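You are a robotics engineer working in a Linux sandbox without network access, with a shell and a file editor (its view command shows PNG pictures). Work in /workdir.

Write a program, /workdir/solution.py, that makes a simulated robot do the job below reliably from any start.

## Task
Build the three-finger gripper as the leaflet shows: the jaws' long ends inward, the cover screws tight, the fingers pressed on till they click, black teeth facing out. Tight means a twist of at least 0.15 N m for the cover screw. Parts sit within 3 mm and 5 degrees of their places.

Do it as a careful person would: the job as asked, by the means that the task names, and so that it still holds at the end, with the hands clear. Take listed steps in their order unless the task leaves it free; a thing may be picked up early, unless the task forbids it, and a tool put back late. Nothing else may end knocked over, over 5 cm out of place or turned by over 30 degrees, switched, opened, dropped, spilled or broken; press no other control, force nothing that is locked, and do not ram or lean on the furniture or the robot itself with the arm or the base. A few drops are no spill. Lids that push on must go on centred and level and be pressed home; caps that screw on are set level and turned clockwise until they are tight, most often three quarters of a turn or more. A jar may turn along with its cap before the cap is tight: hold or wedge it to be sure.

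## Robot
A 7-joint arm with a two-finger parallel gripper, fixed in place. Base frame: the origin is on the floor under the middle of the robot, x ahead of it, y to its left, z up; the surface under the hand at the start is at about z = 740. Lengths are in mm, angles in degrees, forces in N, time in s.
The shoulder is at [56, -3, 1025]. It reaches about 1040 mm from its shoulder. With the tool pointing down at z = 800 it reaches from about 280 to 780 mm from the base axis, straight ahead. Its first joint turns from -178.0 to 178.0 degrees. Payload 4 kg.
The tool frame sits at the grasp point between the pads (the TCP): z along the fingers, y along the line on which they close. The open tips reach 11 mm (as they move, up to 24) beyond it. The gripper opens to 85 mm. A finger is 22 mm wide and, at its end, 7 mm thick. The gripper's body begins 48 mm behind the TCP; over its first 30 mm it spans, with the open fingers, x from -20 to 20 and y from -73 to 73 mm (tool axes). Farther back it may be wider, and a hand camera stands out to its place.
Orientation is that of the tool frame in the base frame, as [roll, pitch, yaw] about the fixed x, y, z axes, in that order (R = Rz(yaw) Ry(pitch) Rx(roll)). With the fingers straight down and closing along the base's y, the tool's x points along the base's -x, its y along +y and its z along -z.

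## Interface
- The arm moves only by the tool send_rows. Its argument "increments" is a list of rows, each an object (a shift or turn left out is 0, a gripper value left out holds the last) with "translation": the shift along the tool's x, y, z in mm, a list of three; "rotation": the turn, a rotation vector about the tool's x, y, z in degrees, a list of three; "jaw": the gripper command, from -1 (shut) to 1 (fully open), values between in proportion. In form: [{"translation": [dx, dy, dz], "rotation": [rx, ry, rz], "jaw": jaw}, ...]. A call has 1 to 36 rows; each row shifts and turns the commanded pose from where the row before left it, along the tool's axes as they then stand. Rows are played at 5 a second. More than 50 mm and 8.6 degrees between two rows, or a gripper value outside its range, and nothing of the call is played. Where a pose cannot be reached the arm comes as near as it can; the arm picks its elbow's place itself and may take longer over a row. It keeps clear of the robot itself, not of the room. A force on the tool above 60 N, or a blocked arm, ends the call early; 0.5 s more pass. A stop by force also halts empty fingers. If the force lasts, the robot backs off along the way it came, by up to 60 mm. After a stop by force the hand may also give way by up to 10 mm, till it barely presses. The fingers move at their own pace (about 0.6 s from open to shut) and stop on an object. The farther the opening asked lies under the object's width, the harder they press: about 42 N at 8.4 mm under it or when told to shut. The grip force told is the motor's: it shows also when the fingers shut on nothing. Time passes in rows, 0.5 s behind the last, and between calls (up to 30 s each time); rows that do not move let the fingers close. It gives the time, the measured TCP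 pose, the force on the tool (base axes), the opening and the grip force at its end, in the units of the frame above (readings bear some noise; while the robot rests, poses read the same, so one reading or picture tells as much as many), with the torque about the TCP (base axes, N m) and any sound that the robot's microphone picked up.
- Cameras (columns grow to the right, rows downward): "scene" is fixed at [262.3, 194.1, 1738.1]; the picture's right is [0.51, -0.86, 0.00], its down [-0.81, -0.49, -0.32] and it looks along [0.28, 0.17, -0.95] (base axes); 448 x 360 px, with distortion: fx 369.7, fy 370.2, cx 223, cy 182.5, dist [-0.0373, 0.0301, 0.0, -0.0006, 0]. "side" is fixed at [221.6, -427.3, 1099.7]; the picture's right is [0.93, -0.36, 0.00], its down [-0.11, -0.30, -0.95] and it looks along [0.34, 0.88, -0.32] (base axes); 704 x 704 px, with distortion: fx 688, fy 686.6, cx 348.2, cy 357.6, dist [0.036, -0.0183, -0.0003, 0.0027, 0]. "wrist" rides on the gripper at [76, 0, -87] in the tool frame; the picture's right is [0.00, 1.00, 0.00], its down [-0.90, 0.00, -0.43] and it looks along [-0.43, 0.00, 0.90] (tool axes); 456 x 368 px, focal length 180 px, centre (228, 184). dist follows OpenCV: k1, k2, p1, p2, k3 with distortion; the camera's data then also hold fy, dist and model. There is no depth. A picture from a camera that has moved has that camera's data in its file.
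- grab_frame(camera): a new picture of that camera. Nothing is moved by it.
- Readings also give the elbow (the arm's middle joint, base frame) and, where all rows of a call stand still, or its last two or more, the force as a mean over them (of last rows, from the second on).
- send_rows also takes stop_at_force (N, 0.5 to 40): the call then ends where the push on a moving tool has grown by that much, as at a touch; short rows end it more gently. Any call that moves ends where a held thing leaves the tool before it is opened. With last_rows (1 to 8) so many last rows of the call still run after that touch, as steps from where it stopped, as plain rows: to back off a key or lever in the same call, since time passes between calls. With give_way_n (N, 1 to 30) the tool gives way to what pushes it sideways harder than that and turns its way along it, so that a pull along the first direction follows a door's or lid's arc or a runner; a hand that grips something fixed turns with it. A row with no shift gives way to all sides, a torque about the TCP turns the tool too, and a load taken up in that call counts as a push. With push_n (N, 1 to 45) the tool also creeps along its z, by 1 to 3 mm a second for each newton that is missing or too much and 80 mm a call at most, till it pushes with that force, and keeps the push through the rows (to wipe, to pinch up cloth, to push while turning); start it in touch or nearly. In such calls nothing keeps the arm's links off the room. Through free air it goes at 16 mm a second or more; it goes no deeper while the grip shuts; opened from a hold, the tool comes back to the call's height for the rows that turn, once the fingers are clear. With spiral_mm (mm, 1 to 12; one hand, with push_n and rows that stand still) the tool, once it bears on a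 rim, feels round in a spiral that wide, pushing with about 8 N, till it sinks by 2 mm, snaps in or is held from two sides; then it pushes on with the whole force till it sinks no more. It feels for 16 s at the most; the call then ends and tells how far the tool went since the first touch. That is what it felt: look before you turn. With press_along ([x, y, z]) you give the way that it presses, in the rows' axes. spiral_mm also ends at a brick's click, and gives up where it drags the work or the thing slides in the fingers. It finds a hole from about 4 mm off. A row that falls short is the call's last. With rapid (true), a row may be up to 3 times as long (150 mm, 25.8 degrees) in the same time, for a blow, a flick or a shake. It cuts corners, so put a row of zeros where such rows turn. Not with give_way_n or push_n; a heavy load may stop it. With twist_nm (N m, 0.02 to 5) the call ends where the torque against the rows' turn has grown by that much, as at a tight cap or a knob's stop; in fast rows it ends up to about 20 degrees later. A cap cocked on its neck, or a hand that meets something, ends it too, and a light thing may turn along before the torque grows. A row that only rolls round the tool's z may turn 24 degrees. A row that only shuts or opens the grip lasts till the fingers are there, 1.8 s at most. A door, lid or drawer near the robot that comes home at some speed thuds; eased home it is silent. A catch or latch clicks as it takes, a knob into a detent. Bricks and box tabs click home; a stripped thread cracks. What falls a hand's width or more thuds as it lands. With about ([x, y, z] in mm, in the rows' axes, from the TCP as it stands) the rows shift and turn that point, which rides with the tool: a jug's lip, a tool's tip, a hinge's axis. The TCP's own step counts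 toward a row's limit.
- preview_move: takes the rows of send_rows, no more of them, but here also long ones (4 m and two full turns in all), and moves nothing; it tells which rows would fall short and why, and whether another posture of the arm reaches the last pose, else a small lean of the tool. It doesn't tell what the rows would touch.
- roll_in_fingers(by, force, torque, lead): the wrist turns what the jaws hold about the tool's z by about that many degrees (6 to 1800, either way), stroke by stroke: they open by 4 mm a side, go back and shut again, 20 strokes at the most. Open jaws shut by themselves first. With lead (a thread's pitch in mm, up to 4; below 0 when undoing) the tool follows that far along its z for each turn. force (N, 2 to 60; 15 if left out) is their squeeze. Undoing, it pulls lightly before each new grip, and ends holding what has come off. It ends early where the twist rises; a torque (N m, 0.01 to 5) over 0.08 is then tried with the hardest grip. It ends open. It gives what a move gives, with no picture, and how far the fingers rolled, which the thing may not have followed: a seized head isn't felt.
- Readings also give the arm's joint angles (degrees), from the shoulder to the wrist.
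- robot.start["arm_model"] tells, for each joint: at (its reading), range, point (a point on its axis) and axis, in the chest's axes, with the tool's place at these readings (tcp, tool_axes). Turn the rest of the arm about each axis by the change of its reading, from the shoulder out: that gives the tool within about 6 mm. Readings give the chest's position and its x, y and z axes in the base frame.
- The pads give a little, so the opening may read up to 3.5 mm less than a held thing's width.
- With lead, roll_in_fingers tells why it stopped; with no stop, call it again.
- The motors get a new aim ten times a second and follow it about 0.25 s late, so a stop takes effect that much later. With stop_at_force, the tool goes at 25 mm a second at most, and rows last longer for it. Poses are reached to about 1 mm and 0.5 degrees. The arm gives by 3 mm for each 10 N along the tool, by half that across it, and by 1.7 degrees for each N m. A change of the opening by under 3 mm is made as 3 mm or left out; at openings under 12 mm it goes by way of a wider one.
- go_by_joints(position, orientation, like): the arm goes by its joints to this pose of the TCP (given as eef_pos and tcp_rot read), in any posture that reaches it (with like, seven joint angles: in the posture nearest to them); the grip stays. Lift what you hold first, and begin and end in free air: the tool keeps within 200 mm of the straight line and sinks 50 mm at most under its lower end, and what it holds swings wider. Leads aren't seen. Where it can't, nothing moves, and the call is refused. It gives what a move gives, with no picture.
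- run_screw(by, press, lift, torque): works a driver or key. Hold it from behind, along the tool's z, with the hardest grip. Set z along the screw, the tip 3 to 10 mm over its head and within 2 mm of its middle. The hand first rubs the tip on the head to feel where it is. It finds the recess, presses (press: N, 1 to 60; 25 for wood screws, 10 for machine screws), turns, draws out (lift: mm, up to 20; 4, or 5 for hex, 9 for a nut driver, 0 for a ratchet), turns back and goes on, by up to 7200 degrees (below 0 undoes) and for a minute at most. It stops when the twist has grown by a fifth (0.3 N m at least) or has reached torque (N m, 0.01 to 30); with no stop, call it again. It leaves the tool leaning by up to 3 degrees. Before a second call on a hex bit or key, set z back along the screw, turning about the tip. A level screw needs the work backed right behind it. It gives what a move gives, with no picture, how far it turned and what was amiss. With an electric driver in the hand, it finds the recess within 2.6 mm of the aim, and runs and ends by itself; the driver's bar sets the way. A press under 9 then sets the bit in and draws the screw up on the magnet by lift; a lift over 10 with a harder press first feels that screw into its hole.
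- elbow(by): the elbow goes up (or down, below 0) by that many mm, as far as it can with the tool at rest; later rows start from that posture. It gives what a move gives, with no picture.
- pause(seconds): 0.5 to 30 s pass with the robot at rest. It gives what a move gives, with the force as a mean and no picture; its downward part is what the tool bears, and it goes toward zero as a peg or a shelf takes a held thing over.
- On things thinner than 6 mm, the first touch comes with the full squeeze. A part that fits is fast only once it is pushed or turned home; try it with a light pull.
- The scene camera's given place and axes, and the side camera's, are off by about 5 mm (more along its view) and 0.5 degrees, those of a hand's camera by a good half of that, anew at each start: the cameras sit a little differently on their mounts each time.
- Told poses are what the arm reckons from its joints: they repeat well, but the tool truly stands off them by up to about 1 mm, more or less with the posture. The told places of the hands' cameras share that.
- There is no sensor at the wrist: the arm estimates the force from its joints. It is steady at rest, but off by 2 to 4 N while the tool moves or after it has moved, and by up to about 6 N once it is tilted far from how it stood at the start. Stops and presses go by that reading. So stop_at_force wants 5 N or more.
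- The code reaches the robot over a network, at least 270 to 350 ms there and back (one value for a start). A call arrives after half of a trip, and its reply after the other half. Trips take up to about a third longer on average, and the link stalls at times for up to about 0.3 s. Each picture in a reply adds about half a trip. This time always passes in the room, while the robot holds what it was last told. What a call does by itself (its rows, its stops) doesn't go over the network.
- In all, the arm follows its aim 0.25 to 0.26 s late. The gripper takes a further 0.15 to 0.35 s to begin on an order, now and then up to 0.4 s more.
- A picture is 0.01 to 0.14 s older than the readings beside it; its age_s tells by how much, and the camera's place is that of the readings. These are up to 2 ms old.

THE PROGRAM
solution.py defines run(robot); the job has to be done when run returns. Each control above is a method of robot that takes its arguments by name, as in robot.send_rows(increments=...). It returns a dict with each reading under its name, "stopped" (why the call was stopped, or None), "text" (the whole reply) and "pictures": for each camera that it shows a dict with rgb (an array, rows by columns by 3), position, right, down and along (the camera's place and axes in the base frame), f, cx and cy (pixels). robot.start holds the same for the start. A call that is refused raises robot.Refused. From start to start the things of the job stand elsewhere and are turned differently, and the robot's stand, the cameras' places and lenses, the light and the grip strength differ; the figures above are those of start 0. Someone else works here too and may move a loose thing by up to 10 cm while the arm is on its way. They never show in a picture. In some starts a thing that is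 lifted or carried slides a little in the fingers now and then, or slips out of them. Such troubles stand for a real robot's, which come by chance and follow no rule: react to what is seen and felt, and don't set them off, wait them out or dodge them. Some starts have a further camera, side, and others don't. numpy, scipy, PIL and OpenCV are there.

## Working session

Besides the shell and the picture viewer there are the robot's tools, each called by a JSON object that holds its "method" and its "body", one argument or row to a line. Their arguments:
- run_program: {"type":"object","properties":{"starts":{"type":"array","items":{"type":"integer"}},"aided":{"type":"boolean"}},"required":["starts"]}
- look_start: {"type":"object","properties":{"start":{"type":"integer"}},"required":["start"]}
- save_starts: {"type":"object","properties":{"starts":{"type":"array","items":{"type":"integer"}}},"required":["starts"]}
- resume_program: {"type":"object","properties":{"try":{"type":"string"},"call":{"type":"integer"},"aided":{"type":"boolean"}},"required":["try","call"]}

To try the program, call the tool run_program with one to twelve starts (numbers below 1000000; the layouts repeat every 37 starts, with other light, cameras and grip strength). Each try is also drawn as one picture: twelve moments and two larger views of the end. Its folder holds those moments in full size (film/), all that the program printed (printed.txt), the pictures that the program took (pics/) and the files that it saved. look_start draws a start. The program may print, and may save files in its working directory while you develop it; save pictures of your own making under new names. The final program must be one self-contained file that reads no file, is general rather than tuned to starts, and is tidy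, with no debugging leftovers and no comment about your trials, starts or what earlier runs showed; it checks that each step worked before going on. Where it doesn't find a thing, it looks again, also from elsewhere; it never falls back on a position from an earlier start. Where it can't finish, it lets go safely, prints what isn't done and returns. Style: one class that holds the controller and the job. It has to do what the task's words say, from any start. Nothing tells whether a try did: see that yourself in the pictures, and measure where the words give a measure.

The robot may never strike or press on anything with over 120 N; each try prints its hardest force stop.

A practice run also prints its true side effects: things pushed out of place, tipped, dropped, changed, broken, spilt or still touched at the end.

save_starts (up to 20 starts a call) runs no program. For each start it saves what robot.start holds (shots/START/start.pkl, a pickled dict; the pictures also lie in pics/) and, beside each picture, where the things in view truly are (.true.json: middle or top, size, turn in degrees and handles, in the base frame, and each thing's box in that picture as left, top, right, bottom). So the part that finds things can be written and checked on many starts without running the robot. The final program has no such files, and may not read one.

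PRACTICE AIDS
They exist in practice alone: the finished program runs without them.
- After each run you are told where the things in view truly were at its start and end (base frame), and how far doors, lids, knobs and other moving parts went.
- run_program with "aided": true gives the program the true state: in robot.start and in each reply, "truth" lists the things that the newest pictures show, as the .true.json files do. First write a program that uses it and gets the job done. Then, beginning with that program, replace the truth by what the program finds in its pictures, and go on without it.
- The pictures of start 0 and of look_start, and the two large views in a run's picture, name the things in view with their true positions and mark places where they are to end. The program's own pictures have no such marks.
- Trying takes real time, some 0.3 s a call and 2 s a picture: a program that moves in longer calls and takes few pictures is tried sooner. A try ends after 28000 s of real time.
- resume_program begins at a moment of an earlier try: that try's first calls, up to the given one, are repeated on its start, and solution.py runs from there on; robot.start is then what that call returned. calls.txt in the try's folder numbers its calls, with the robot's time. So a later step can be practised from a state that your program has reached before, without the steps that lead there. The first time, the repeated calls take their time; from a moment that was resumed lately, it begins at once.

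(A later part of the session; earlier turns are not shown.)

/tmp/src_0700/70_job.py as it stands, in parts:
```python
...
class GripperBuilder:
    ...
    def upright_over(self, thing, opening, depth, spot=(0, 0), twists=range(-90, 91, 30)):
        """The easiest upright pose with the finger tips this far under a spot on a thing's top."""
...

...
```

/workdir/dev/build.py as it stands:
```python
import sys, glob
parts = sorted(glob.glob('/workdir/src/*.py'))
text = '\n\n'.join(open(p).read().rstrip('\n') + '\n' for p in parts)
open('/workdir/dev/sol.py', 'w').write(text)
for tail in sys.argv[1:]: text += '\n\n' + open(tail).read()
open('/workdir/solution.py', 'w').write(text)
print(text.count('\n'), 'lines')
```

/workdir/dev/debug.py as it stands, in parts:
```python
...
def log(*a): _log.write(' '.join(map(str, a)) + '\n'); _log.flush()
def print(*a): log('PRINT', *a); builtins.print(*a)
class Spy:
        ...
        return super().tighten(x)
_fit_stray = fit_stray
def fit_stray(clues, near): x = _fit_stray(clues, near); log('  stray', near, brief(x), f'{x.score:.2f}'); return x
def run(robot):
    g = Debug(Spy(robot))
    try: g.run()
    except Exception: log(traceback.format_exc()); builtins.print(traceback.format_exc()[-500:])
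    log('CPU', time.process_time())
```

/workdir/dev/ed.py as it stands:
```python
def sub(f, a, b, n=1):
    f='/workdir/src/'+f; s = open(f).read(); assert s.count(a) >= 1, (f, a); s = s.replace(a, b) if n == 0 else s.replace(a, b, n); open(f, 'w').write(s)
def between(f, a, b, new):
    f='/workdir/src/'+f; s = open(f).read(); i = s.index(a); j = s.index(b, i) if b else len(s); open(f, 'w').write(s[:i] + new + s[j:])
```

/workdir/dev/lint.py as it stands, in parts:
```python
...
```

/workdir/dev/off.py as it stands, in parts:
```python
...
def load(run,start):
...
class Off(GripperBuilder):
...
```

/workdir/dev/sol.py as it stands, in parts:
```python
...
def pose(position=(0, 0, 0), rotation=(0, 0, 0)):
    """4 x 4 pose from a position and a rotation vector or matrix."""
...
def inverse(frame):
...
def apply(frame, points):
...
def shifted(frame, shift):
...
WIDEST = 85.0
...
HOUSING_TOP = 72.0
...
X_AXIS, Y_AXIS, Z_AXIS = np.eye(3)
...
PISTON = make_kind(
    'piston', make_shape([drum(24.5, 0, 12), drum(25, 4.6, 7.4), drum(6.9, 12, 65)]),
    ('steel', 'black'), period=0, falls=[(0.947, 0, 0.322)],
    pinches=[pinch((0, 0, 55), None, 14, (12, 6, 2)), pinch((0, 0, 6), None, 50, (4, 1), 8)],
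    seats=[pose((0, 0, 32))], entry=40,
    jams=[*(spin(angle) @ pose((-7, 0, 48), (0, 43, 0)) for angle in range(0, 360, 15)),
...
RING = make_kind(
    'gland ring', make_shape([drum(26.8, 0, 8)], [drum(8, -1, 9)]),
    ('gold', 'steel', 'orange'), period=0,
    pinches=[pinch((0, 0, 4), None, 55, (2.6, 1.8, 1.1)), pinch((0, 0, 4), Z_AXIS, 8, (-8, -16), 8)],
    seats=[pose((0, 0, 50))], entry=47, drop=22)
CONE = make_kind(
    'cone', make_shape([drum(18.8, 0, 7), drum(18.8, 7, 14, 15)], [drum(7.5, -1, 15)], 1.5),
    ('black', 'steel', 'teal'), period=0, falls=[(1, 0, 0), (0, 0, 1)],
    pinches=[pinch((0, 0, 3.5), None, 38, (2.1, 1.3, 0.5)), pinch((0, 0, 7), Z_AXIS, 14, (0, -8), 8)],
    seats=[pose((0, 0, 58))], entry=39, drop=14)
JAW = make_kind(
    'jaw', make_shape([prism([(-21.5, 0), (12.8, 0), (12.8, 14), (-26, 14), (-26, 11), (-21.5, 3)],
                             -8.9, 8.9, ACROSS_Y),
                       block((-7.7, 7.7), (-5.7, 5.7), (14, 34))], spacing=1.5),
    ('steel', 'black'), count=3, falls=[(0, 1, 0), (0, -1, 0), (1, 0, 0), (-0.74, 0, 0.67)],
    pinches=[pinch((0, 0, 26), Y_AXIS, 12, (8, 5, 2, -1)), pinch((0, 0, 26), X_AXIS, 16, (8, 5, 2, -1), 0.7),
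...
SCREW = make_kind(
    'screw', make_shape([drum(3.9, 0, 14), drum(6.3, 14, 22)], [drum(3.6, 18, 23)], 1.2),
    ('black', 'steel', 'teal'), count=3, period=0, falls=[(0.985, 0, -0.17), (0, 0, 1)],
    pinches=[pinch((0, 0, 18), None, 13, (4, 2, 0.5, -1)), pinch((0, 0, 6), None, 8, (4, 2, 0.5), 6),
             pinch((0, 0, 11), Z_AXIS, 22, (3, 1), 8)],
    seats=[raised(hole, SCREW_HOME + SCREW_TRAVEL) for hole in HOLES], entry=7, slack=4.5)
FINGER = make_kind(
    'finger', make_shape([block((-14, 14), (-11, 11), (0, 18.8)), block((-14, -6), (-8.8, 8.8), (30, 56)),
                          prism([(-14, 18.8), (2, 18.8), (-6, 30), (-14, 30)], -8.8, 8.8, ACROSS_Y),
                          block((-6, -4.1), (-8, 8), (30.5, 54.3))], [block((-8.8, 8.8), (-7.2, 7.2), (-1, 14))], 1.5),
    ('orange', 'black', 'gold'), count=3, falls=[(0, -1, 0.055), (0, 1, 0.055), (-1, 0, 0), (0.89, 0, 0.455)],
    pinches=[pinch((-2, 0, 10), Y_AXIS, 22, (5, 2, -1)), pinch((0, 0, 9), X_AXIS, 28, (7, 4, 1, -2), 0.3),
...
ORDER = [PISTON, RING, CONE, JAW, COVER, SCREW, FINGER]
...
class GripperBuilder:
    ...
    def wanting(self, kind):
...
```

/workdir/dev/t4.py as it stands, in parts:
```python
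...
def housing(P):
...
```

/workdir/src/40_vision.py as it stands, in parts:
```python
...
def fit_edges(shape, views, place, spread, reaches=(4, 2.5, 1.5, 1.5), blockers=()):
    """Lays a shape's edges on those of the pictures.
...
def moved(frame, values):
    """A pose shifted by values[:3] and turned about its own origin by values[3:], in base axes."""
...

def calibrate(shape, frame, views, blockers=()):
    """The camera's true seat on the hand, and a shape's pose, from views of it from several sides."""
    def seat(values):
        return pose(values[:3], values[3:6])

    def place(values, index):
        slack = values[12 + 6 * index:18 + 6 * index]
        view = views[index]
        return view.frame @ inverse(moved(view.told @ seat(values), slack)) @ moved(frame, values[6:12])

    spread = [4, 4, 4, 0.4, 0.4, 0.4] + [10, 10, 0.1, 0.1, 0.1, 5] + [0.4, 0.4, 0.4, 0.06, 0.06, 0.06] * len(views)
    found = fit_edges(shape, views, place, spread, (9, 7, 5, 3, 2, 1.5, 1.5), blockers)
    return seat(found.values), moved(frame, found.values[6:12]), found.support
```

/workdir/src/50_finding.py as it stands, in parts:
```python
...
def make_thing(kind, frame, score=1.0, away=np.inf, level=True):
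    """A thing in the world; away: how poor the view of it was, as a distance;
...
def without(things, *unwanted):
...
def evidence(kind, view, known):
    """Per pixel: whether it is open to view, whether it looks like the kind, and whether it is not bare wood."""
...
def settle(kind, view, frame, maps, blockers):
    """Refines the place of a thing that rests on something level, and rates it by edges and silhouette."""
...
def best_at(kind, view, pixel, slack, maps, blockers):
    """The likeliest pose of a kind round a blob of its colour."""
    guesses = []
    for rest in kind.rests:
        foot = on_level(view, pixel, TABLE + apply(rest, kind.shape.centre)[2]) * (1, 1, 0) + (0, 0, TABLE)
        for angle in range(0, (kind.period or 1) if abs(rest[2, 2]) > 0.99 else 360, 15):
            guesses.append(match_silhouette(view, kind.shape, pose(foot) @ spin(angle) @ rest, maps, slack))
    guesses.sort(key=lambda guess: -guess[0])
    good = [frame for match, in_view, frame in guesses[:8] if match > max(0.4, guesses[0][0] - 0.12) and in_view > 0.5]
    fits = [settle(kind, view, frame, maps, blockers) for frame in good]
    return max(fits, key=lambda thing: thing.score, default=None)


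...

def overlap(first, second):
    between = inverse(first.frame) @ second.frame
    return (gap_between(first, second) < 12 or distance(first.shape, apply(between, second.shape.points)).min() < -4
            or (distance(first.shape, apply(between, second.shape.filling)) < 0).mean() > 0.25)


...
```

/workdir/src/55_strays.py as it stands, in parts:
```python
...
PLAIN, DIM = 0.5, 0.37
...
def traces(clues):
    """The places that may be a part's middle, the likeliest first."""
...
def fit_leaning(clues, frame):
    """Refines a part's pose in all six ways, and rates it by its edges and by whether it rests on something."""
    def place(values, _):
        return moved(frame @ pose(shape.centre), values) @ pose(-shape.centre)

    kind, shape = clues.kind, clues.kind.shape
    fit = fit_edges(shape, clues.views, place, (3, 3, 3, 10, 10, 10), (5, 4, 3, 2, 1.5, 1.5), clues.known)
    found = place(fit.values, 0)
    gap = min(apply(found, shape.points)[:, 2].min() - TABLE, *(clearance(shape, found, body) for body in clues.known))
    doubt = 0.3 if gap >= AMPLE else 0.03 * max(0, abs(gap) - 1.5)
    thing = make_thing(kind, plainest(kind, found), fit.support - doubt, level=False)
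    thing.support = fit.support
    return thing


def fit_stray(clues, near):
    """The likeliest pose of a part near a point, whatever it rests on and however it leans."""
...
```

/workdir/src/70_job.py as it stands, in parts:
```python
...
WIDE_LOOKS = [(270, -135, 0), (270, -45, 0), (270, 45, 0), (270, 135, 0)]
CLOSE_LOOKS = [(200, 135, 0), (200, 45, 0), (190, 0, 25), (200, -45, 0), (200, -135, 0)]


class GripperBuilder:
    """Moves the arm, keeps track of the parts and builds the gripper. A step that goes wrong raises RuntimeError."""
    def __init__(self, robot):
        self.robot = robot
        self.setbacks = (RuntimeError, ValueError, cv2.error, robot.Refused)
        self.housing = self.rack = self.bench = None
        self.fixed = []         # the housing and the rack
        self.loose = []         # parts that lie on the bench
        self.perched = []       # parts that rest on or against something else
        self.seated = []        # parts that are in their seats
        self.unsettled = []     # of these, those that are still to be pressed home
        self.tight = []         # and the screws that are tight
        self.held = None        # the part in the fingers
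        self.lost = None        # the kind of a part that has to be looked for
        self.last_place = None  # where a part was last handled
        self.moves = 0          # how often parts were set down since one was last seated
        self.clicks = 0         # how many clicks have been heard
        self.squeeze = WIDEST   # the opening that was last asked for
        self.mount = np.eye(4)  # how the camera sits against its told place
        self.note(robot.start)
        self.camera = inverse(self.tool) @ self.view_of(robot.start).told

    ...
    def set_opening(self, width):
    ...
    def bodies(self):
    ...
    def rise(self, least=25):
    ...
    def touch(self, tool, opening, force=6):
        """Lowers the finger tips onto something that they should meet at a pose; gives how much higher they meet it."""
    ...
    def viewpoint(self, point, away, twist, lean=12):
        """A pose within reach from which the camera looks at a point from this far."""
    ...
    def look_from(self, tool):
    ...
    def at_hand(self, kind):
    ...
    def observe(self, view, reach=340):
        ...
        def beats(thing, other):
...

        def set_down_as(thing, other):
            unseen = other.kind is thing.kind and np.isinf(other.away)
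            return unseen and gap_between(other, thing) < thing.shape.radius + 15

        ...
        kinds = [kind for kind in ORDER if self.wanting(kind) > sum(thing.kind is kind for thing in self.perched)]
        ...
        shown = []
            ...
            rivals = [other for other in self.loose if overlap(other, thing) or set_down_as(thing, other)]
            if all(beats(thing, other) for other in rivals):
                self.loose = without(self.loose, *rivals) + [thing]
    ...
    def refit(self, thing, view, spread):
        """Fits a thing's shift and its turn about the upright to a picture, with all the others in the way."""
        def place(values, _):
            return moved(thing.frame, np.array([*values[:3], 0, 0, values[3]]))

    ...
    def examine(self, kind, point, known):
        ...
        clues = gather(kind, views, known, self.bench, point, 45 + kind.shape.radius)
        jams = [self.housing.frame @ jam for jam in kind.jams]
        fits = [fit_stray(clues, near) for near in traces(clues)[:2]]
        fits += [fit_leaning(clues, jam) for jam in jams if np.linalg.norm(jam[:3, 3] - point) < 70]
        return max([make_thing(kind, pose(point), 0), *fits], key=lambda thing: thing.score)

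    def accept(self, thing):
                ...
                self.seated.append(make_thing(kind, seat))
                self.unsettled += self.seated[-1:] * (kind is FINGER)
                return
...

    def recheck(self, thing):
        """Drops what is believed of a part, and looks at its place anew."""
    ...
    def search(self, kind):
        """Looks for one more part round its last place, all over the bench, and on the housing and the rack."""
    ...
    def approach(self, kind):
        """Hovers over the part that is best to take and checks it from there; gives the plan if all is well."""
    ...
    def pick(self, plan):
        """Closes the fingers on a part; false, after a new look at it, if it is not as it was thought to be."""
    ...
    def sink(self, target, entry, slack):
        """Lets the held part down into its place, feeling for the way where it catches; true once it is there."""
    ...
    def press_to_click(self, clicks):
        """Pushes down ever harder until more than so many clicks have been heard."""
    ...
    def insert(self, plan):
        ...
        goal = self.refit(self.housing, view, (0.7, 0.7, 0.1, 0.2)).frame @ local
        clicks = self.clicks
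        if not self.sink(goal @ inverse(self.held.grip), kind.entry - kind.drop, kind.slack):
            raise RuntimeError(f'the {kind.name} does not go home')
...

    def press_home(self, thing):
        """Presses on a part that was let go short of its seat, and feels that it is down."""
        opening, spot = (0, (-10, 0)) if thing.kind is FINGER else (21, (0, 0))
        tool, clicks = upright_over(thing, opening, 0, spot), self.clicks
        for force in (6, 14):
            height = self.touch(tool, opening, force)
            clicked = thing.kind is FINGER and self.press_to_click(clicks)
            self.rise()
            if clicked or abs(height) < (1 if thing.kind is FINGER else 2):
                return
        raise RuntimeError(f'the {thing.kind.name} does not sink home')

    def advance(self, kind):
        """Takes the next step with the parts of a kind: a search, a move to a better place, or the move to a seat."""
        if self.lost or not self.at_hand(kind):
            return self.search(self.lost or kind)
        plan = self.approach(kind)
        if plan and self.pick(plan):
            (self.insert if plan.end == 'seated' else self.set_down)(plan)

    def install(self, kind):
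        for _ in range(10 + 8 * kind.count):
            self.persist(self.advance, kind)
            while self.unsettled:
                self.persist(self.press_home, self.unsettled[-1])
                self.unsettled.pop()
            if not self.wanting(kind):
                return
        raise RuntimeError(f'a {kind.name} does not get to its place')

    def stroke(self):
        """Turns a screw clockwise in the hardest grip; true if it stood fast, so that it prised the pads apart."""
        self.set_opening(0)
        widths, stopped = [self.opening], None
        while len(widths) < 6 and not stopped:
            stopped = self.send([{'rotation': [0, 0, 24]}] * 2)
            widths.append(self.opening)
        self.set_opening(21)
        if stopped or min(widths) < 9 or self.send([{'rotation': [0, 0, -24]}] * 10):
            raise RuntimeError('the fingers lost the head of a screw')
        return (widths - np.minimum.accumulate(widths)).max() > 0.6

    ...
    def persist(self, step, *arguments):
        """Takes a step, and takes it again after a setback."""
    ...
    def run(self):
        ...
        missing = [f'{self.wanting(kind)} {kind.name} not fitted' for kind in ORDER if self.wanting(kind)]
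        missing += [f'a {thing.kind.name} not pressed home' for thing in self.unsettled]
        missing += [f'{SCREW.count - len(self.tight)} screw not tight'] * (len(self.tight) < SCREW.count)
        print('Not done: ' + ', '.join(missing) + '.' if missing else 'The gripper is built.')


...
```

```bash
cd /workdir/dev; export OMP_NUM_THREADS=1; python3 - <<'E'
from ed import *
sub('50_finding.py', """    good = [frame for match, in_view, frame in guesses[:8] if match > max(0.4, guesses[0][0] - 0.12) and in_view > 0.5]
""", """    least = max(0.4, guesses[0][0] - 0.12)
    good = [frame for match, in_view, frame in guesses[:24] if match > least and in_view > 0.5]
""")
E
python3 build.py; time python3 o2.py | head -6
```

```text
1716 lines
['jaw [473.3 -22.2 757. ] yaw -76 tilt 0 score 0.85', 'jaw [577.3  84.  757. ] yaw -144 tilt 0 score 0.85', 'jaw [647.7  53.7 757. ] yaw 61 tilt 0 score 0.80']
housing [575.1 200.  776. ] yaw 0 tilt 0 score 0.84
48 ['jaw [647.7  53.7 757. ] yaw 61 tilt 0 score 0.80 m 0.86 away 484', 'jaw [474.4 -22.9 757. ] yaw -77 tilt 0 score 0.79 m 0.79 away 419', 'jaw [578.5  83.9 757. ] yaw -140 tilt 0 score 0.69 m 0.75 away 269']
75 ['jaw [647.7  53.7 757. ] yaw 61 tilt 0 score 0.80 m 0.86 away 484', 'jaw [474.4 -22.9 757. ] yaw -77 tilt 0 score 0.79 m 0.79 away 419', 'jaw [578.5  83.9 757. ] yaw -140 tilt 0 score 0.69 m 0.75 away 269']
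108 ['jaw [647.7  53.7 757. ] yaw 61 tilt 0 score 0.80 m 0.86 away 484', 'jaw [474.4 -22.9 757. ] yaw -77 tilt 0 score 0.79 m 0.79 away 419', 'jaw [578.5  83.9 757. ] yaw -140 tilt 0 score 0.69 m 0.75 away 269']
140 ['jaw [474.4 -22.9 757. ] yaw -77 tilt 0 score 0.79 m 0.79 away 419', 'jaw [578.2  84.1 757. ] yaw -142 tilt 0 score 0.88 m 0.91 away 260', 'jaw [646.   48.9 757. ] yaw 60 tilt 0 score 0.74 m 0.86 away 208']
real	0m33.205s
user	0m32.941s
sys	0m0.270s
```

```bash
cd /workdir/dev; export OMP_NUM_THREADS=1; python3 - <<'E'
from ed import *
sub('50_finding.py', """    fits = [settle(kind, view, frame, maps, blockers) for frame in good]
    return max(fits, key=lambda thing: thing.score, default=None)
""", """    fits = sorted((settle(kind, view, frame, maps, blockers) for frame in good), key=lambda thing: -thing.score)
    fits += [settle(kind, view, shifted(thing.frame, shift), maps, blockers)
             for thing in fits[:2] for shift in (4 * X_AXIS, -4 * X_AXIS, 4 * Y_AXIS, -4 * Y_AXIS)]
    return max(fits, key=lambda thing: thing.score, default=None)
""")
E
python3 build.py; time python3 o2.py | sed -n '1p;6p'
```

```text
1718 lines
['jaw [473.4 -22.2 757. ] yaw -76 tilt 0 score 0.85', 'jaw [577.4  84.2 757. ] yaw -143 tilt 0 score 0.86', 'jaw [647.6  53.7 757. ] yaw 62 tilt 0 score 0.81']
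140 ['jaw [474.4 -22.9 757. ] yaw -77 tilt 0 score 0.79 m 0.79 away 419', 'jaw [578.2  84.1 757. ] yaw -142 tilt 0 score 0.88 m 0.91 away 254', 'jaw [648.6  53.4 757. ] yaw 60 tilt 0 score 0.85 m 0.88 away 207']
real	0m49.175s
user	0m48.955s
sys	0m0.244s
```

```bash
cd /workdir/dev; export OMP_NUM_THREADS=1; python3 - <<'E'
from ed import *
sub('40_vision.py', '''def calibrate(''', '''def fit_pose(shape, frame, views, spread, reaches, blockers):
    """Fits a shape's shift, and its turn about its middle, in all six ways; the fit also holds the pose."""
    def place(values, _):
        return moved(frame @ pose(shape.centre), values) @ pose(-shape.centre)

    fit = fit_edges(shape, views, place, spread, reaches, blockers)
    fit.frame = place(fit.values, 0)
    return fit


def calibrate(''')
between('55_strays.py', '''    def place(values, _):
        return moved(frame @ pose(shape.centre)''', '''    gap = min(''', '''    kind, shape = clues.kind, clues.kind.shape
    fit = fit_pose(shape, frame, clues.views, (3, 3, 3, 10, 10, 10), (5, 4, 3, 2, 1.5, 1.5), clues.known)
    found = fit.frame
''')
sub('50_finding.py', '''def overlap(first, second):''', '''def sits_right(thing, views, blockers):
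    """Whether the pictures show a part as it is thought to be, rather than with its ends exchanged."""
    centre = pose(thing.shape.centre)
    exchange = centre @ pose(rotation=(0, 0, 180) if thing.kind.period else (180, 0, 0)) @ inverse(centre)
    right, wrong = (fit_pose(thing.shape, frame, views, np.ones(6), (3.5, 2.5, 1.5, 1.5), blockers).support
                    for frame in (thing.frame, thing.frame @ exchange))
    return right > max(0.4, wrong - 0.04)


def overlap(first, second):''')
J='70_job.py'
sub(J, '''CLOSE_LOOKS = [(200, 135, 0), (200, 45, 0), (190, 0, 25), (200, -45, 0), (200, -135, 0)]
''', '''CLOSE_LOOKS = [(200, 135, 0), (200, 45, 0), (190, 0, 25), (200, -45, 0), (200, -135, 0)]
SEAT_LOOKS = [(200, 60, 0), (200, -60, 0)]
PATIENCE = 7200  # seconds after which no further step is begun
''')
sub(J, '''        self.tight = []         # and the screws that are tight
''', '''        self.tight = []         # and the screws that are tight
        self.inspected = True   # whether the seated parts were looked at since something was last put on them
''')
sub(J, '''        def set_down_as(thing, other):''', '''        def found_again(thing):
            return settle(thing.kind, view, thing.frame, evidence(thing.kind, view, known), known)

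        def set_down_as(thing, other):''')
sub(J, '''            if all(beats(thing, other) for other in rivals):''', '''            former = [found_again(other) for other in rivals if other.kind is thing.kind]
            thing = max([thing, *former], key=lambda fit: fit.score * (fit.in_view > 0.7))
            if all(beats(thing, other) for other in rivals):''')
between(J, '''        jams = [self.housing.frame @ jam''', '''        return max([make_thing(kind, pose(point), 0)''', '''        nears, jams = traces(clues)[:2], [self.housing.frame @ jam for jam in kind.jams]
        fits = [fit_stray(clues, near) for near in nears]
        fits += [fit_leaning(clues, jam) for jam in jams if np.linalg.norm(jam[:3, 3] - point) < 70]
        if nears and all(fit.score < PLAIN for fit in fits):
            # A part that is sunk into something leaves a trace of its top alone.
            fits.append(fit_stray(clues, nears[0] - 0.45 * kind.shape.radius * Z_AXIS))
''')
sub(J, '''                self.unsettled += self.seated[-1:] * (kind is FINGER)''', '''                self.unsettled += self.seated[-1:] * bool(kind is FINGER or kind.drop)''')
sub(J, '''        clicks = self.clicks
        if not self.sink(''', '''        clicks, self.inspected = self.clicks, False
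        if not self.sink(''')
between(J, '''    def press_home(self, thing):''', '''    def stroke(self):''', '''    def press_home(self, thing):
        """Presses on a part that was let go short of its seat; true once it clicks or is felt to be down."""
        opening, spot = (0, (-10, 0)) if thing.kind is FINGER else (21, (0, 0))
        tool, clicks = upright_over(thing, opening, 0, spot), self.clicks
        for force in (6, 14, 14):
            height = self.touch(tool, opening, force)
            clicked = thing.kind is FINGER and self.press_to_click(clicks)
            self.rise()
            if clicked or abs(height) < (1 if thing.kind is FINGER else 2):
                return True
        return False

    def misfits(self):
        """Looks from two sides at the parts of the kind that was put on last, and gives those that sit wrongly."""
        self.set_opening(WIDEST)
        top = apply(self.housing.frame, (0, 0, HOUSING_TOP))
        views = [self.look_from(self.viewpoint(top, *way)) for way in SEAT_LOOKS]
        return [thing for thing in without(self.seated, *self.tight)
                if thing.kind is self.seated[-1].kind and not sits_right(thing, views, without(self.bodies(), thing))]

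    def check_seats(self):
        """Feels, or else looks, whether the last parts are home; one that is in doubt is examined anew."""
        if self.unsettled:
            doubtful = self.unsettled[-1:] * (not self.press_home(self.unsettled[-1]))
            self.unsettled.pop()
        else:
            doubtful, self.inspected = self.misfits(), True
        for thing in doubtful:
            print(f'Setback: a {thing.kind.name} may not sit right.')
            self.seated = without(self.seated, thing)
            self.recheck(thing)

    def checked(self):
        return self.inspected and not self.unsettled

    def advance(self):
        """Takes the next step: a search, a check of the last step, a move to a better place, or the move to a seat."""
        kind = next(filter(self.wanting, ORDER), None)
        if self.lost:
            self.search(self.lost)
        elif not self.checked():
            self.check_seats()
        elif not self.at_hand(kind):
            self.search(kind)
        else:
            plan = self.approach(kind)
            if plan and self.pick(plan):
                (self.insert if plan.end == 'seated' else self.set_down)(plan)

    def install(self, kind):
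        """Gets the parts of a kind into their seats, and any earlier part that is found to be out of its own."""
        for _ in range(18 + 12 * kind.count):
            if self.reply['t'] < PATIENCE:
                self.persist(self.advance)
            if self.checked() and not any(map(self.wanting, ORDER[:ORDER.index(kind) + 1])):
                return
        raise RuntimeError(f'a {kind.name} does not get to its place')

''')
sub(J, """        missing += [f'a {thing.kind.name} not pressed home' for thing in self.unsettled]
""", """        missing += ['the last part not checked'] * (not self.checked())
""")
E
python3 build.py; python3 lint.py; grep -n "self.lost" ../src/70_job.py
```

```text
1773 lines
unused def __init__
25:        self.lost = None        # the kind of a part that has to be looked for
42:            self.held, self.lost, self.last_place = None, self.held.kind, self.tool[:3, 3]
308:        self.lost, self.last_place = thing.kind, middle_of(thing)
311:            self.lost = None
339:        self.lost, before, examined = None, self.at_hand(kind), []
553:        if self.lost:
554:            self.search(self.lost)
```

```bash
cd /workdir/dev; export OMP_NUM_THREADS=1; python3 - <<'E'
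from ed import *
J='70_job.py'
sub(J, """            self.held, self.lost, self.last_place = None, self.held.kind, self.tool[:3, 3]
""", """            self.held, self.lost, self.last_place, self.inspected = None, self.held.kind, self.tool[:3, 3], False
""")
sub(J, "# whether the seated parts were looked at since something was last put on them", "# whether the seats were looked at since a part last went in or fell")
between(J, '''    def advance(self):''', '''    def stroke(self):''', '''    def advance(self):
        """Takes the next step: a search, a check of the last step, a move to a better place, or the move to a seat."""
        kind = next(filter(self.wanting, ORDER), None)
        if self.lost:
            self.search(self.lost)
        elif not self.checked() and all(thing.level for thing in self.at_hand(kind)):
            self.check_seats()
        elif not self.at_hand(kind):
            self.search(kind)
        else:
            plan = self.approach(kind)
            if plan and self.pick(plan):
                (self.insert if plan.end == 'seated' else self.set_down)(plan)

    def install(self, kind):
        """Gets the parts of a kind into their seats, and any earlier part that is found to be out of its own."""
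        for _ in range(18 + 12 * kind.count):
            if self.checked() and not any(map(self.wanting, ORDER[:ORDER.index(kind) + 1])):
                return
            if self.reply['t'] > PATIENCE:
                break
            self.persist(self.advance)
        raise RuntimeError(f'a {kind.name} does not get to its place')

''')
s=open('debug.py').read()
if 'sits_right' not in s:
    s=s.replace("_fit_stray = fit_stray\n", """_fit_stray = fit_stray
_fit_pose, _sits_right = fit_pose, sits_right
def sits_right(thing, views, blockers):
    global fit_pose
    F = []
    def fit_pose(*a): F.append(_fit_pose(*a)); return F[-1]
    ok = _sits_right(thing, views, blockers); fit_pose = _fit_pose
    log('SEAT', thing.kind.name, ok, *(f'{f.support:.2f}' for f in F), f'len {F[0].length:.0f}', F[0].values); return ok
""")
    open('debug.py','w').write(s)
open('mid.py','w').write('''class Mid(Debug):
    def survey(s):
        super().survey(); H = s.housing.frame; s.inspected = False
        for kind, n in SEATED: s.seated.append(make_thing(kind, H @ kind.seats[n]))
        s.loose = [x for x in s.loose if s.wanting(x.kind)]
        s.lost, s.last_place = LOST, H[:3, 3]
    def install(s, kind):
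        if kind is not STOP: return super().install(kind)
        raise RuntimeError('end of test')
def run(robot):
    start = robot.grab_frame(camera='wrist'); start['pictures'].update(robot.grab_frame(camera='scene')['pictures'])
    spy = Spy(robot); spy.start = start; g = Mid(spy)
    try: g.set_opening(84); g.run()
    except Exception: log(traceback.format_exc()); builtins.print(traceback.format_exc()[-500:])
''')
open('m113.py','w').write('SEATED, LOST, STOP = [(PISTON, 0)], RING, JAW\n')
open('m120.py','w').write('SEATED, LOST, STOP = [(PISTON, 0), (RING, 0), (CONE, 0), (JAW, 2)], None, SCREW\n')
E
python3 build.py full.py debug.py mid.py m113.py; python3 lint.py
cat > o7.py <<'E'
"""survey on the saved plain runs: counts of what was found"""
import sys,importlib.util,time
if sys.argv[1]!='new':
    spec=importlib.util.spec_from_file_location('sol',sys.argv[1]); m=importlib.util.module_from_spec(spec); spec.loader.exec_module(m); sys.modules['sol']=m
from off import *
for run,starts in ((31,range(100,112)),(42,range(112,124))):
    for s in starts:
        g=Off(load(run,s)); t=time.process_time(); g.survey()
        print(s,''.join(str(sum(x.kind is k for x in g.loose)) for k in ORDER),'min %.2f'%min(x.score for x in g.loose),'%.0fs'%(time.process_time()-t),flush=True)
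E
cp sol.py /tmp/sol_new.py; (python3 o7.py /tmp/sol_new.py > /tmp/o7new.txt 2>&1 &); (python3 o7.py solution_031.py > /tmp/o7old.txt 2>&1 &)
```

```text
1877 lines
sits_right unused {'fit_pose'}
unused def __getattr__
refit unused {'s'}
set_down unused {'s'}
search unused {'s'}
recover unused {'s'}
touch unused {'s'}
free_up unused {'s'}
install unused {'s'}
```

{"method": "resume_program", "body": {
  "try": "042_start113",
  "call": 75,
  "aided": true
}}

```text
start 113: the program crashed; ended at 165 s after 2 calls; force stops 0; side effects: none; picture: runs/043_start113/film.png
truly, at the start (base frame, mm): gripper piston middle [478.0, 552.0, 772.0], turned -40.0 degrees; bronze gland ring middle [609.0, 461.0, 744.0], turned -78.0 degrees; wedge cone middle [448.0, 331.0, 747.0], turned -160.0 degrees; gripper cover middle [648.0, 282.0, 750.0], turned -107.0 degrees; base jaw middle [581.0, -244.0, 757.0], turned -62.0 degrees; base jaw middle [412.0, -182.0, 757.0], turned -23.0 degrees; base jaw middle [423.0, -37.0, 757.0], turned -63.0 degrees; gripper finger middle [645.0, -34.0, 750.0], turned -173.0 degrees; cover screw middle [700.0, -58.0, 773.0], turned -90.0 degrees; gripper finger middle [555.0, -111.0, 750.0], turned 160.0 degrees; cover screw middle [700.0, -94.0, 773.0], turned -90.0 degrees; gripper finger middle [502.0, -33.0, 750.0], turned -59.0 degrees; cover screw middle [700.0, -130.0, 773.0], turned -90.0 degrees; yellow t-handle hex key middle [700.0, -192.0, 800.0], turned -180.0 degrees
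truly, at the end (base frame, mm): gripper piston middle [575.0, 103.0, 806.0], turned -67.0 degrees; bronze gland ring middle [574.0, 93.0, 819.0], turned -170.0 degrees; wedge cone middle [448.0, 331.0, 747.0], turned -160.0 degrees; gripper cover middle [648.0, 282.0, 750.0], turned -107.0 degrees; base jaw middle [581.0, -244.0, 757.0], turned -62.0 degrees; base jaw middle [412.0, -182.0, 757.0], turned -23.0 degrees; base jaw middle [423.0, -37.0, 757.0], turned -63.0 degrees; gripper finger middle [645.0, -34.0, 750.0], turned -173.0 degrees; cover screw middle [700.0, -58.0, 773.0], turned -90.0 degrees; gripper finger middle [555.0, -111.0, 750.0], turned 160.0 degrees; cover screw middle [700.0, -94.0, 773.0], turned -90.0 degrees; gripper finger middle [502.0, -33.0, 750.0], turned -59.0 degrees; cover screw middle [700.0, -130.0, 773.0], turned -90.0 degrees; yellow t-handle hex key middle [700.0, -192.0, 800.0], turned -180.0 degrees; gripper leaflet middle [919.0, 184.0, 873.0], turned -90.0 degrees
Traceback (most recent call last):
  File "solution.py", line 1872, in run
    spy = Spy(robot); spy.start = start; g = Mid(spy)
                                             ~~~^^^^^
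  File "solution.py", line 1148, in __init__
    self.note(robot.start)
    ~~~~~~~~~^^^^^^^^^^^^^
  File "solution.py", line 1155, in note
    self.reply, self.opening = reply, reply['grip_width']
                                      ~~~~~^^^^^^^^^^^^^^
KeyError: 'grip_width'
```

```bash
cd /workdir; cat dev/mid.py; echo ----; cat dev/m113.py; echo ----; cat dev/m120.py; echo ----; cat dev/build.py; echo; cat dev/debug.py; ls runs | tail -5; ps aux | grep python | head
```

```text
class Mid(Debug):
    def survey(s):
        super().survey(); H = s.housing.frame; s.inspected = False
        for kind, n in SEATED: s.seated.append(make_thing(kind, H @ kind.seats[n]))
        s.loose = [x for x in s.loose if s.wanting(x.kind)]
        s.lost, s.last_place = LOST, H[:3, 3]
    def install(s, kind):
        if kind is not STOP: return super().install(kind)
        raise RuntimeError('end of test')
def run(robot):
    start = robot.grab_frame(camera='wrist'); start['pictures'].update(robot.grab_frame(camera='scene')['pictures'])
    spy = Spy(robot); spy.start = start; g = Mid(spy)
    try: g.set_opening(84); g.run()
    except Exception: log(traceback.format_exc()); builtins.print(traceback.format_exc()[-500:])
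----
SEATED, LOST, STOP = [(PISTON, 0)], RING, JAW
----
SEATED, LOST, STOP = [(PISTON, 0), (RING, 0), (CONE, 0), (JAW, 2)], None, SCREW
----
import sys, glob
parts = sorted(glob.glob('/workdir/src/*.py'))
text = '\n\n'.join(open(p).read().rstrip('\n') + '\n' for p in parts)
open('/workdir/dev/sol.py', 'w').write(text)
for tail in sys.argv[1:]: text += '\n\n' + open(tail).read()
open('/workdir/solution.py', 'w').write(text)
print(text.count('\n'), 'lines')

import pickle, time, traceback, builtins
np.set_printoptions(precision=1, suppress=True, linewidth=200)
_log = open('log.txt', 'w')
def log(*a): _log.write(' '.join(map(str, a)) + '\n'); _log.flush()
def print(*a): log('PRINT', *a); builtins.print(*a)
class Spy:
    def __init__(s, robot): s.r = robot; s.start = robot.start; s.Refused = robot.Refused; s.n = 0; s.truth = None; s.pic = None
    def __getattr__(s, name):
        def call(**kw):
            s.n += 1
            try: r = getattr(s.r, name)(**kw)
            except s.Refused as e: log('REFUSED', name, e); raise
            if r.get('truth'): s.truth = r['truth']
            if name == 'grab_frame': s.pic = r['pictures']['wrist']; return r
            t = pose(r['eef_pos'], Rotation.from_euler('xyz', r['tcp_rot'], degrees=True).as_matrix())
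            rows = kw.get('increments', [])
            extra = {k: v for k, v in r.items() if not k.startswith('stopped') and k not in ('mean force', 'text', 't', 'eef_pos', 'tcp_rot', 'ft_force', 'wrist_torque', 'grip_width', 'gripper_force', 'joint angles', 'elbow', "joints allow a turn about the tool's z of", 'chest position', 'chest axes', 'pictures', 'truth')}
            log(f"   #{s.n} t{r['t']:.0f} {name[:4]}{len(rows)}", {k: v for k, v in kw.items() if k not in ('increments', 'press_along', 'like', 'position', 'orientation')} or '', np.array(r['eef_pos']), polar(t)[3:], 'F', np.array(r['ft_force']), 'w', r['grip_width'], 'q', np.array(r['joint angles']).round()[[2, 3, 5, 6]], str(r.get('stopped') or '')[:60], extra or '')
            return r
        return call
def brief(x): return f"{x.kind.name}@{middle_of(x)} y{heading(x.frame[:3, 0]):.0f} tilt{np.degrees(np.arccos(np.clip(x.frame[2, 2], -1, 1))):.0f}"
class Debug(GripperBuilder):
    shots = 0
    def truly(s, kind, point):
        word = kind.name.split()[-1]; T = [t for t in (s.robot.truth or []) if t['name'].split()[-1] == word]
        if not T: return 'no truth'
        t = min(T, key=lambda t: np.linalg.norm(np.subtract(t['centre'], point))); return f"true {t['centre']} y{t['yaw']} tilt{t['tilt']} err{np.subtract(point, t['centre'])}"
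    def look(s):
        v = super().look(); s.shots += 1; v.number = s.shots
        pack = lambda L: [(x.kind.name, x.frame) for x in L if hasattr(x, 'kind')]
        pickle.dump(dict(pic=s.robot.pic, tool=s.tool, w=s.opening, mount=s.mount, truth=s.robot.truth, fixed=pack(s.fixed), loose=pack(s.loose), racked=pack(s.perched), seated=pack(s.seated), held=s.held and (s.held.kind.name, s.held.grip), call=s.robot.n), open(f'v{s.shots:03d}.pkl', 'wb'))
        log('  look', s.shots); return v
    def observe(s, view, reach=340):
        t = time.process_time(); shown = super().observe(view, reach)
        log(f'  observe {view.number} {time.process_time() - t:.1f}s', [f'{x.kind.name[:4]} {x.score:.2f}' for x in shown], 'loose', len(s.loose)); return shown
    def refit(s, thing, view, spread):
        f = super().refit(thing, view, spread); log('  refit', thing.kind.name, f.values, f'sup {f.support:.2f} len {f.length:.0f}'); return f
    def fit_grip(s, view, axes, spread, slide=0):
        r = super().fit_grip(view, axes, spread, slide); s.sups = getattr(s, 'sups', []) + [f'{r.support:.2f}']; return r
    def tell_grip(s, word, old):
        x = make_thing(s.held.kind, s.tool @ s.held.grip); p = s.held.hold.point
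        log(f'  grip {word} sup', ' '.join(s.sups), 'shift', apply(s.held.grip, p) - apply(old, p), 'turn', turn_vector(s.held.grip @ inverse(old)), brief(x), s.truly(x.kind, middle_of(x))); s.sups = []
    def check_grip(s):
        old = s.held.grip
        try: return super().check_grip()
        finally:
            if s.held: s.tell_grip('check', old)
    def survey(s):
        super().survey(); log('SURVEY housing', s.housing.frame[:3, 3], heading(s.housing.frame[:3, 0]), 'mount', s.mount[:3, 3], turn_vector(s.mount), 'rack', (inverse(s.housing.frame) @ s.fixed[2].frame)[:3, 3])
        for x in s.loose: log('   ', brief(x), f'{x.score:.2f} {x.away:.0f}')
        pickle.dump(vars(s.bench), open('bench.dat', 'wb'))
    def pick(s, p):
        log(f'PICK {brief(p.thing)} score {p.thing.score:.2f} {p.end} price {p.price:.1f} w{p.hold.width}/{p.opening}/{p.release} pick', polar(p.pick), 'place', polar(p.goal @ inverse(p.grip)), s.truly(p.thing.kind, middle_of(p.thing))); ok = super().pick(p); s.tell_grip('pick', p.grip) if ok else log('PICK FAILED'); return ok
    def insert(s, p): log('INSERT', s.held.kind.name, p.goal[:3, 3], 'tool', (p.goal @ inverse(s.held.grip))[:3, 3]); return super().insert(p)
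    def set_down(s, *a): log('SET DOWN'); return super().set_down(*a)
    def search(s, k): log('SEARCH', k.name); return super().search(k)
    def recover(s): log('RECOVER'); return super().recover()
    def touch(s, *a): h = super().touch(*a); log('FEEL', round(h, 1)); return h
    def free_up(s, x): log('FREE UP', brief(x), x.level); return super().free_up(x)
    def examine(s, k, p, known):
        log('EXAMINE', k.name, p); x = super().examine(k, p, known); log('EXAMINED', f'{brief(x)} {x.score:.2f} ' + s.truly(k, middle_of(x))); return x
    def tighten(s, x):
        log('TIGHTEN')
        if SKIP: return s.tight.append(x)
        return super().tighten(x)
_fit_stray = fit_stray
_fit_pose, _sits_right = fit_pose, sits_right
def sits_right(thing, views, blockers):
    global fit_pose
    F = []
    def fit_pose(*a): F.append(_fit_pose(*a)); return F[-1]
    ok = _sits_right(thing, views, blockers); fit_pose = _fit_pose
    log('SEAT', thing.kind.name, ok, *(f'{f.support:.2f}' for f in F), f'len {F[0].length:.0f}', F[0].values); return ok
def fit_stray(clues, near): x = _fit_stray(clues, near); log('  stray', near, brief(x), f'{x.score:.2f}'); return x
def run(robot):
    g = Debug(Spy(robot))
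    try: g.run()
    except Exception: log(traceback.format_exc()); builtins.print(traceback.format_exc()[-500:])
    log('CPU', time.process_time())
042_start120
042_start121
042_start122
042_start123
043_start113
agent    11807  0.0  0.0   4320  2640 ?        S    18:03   0:00 grep python
```

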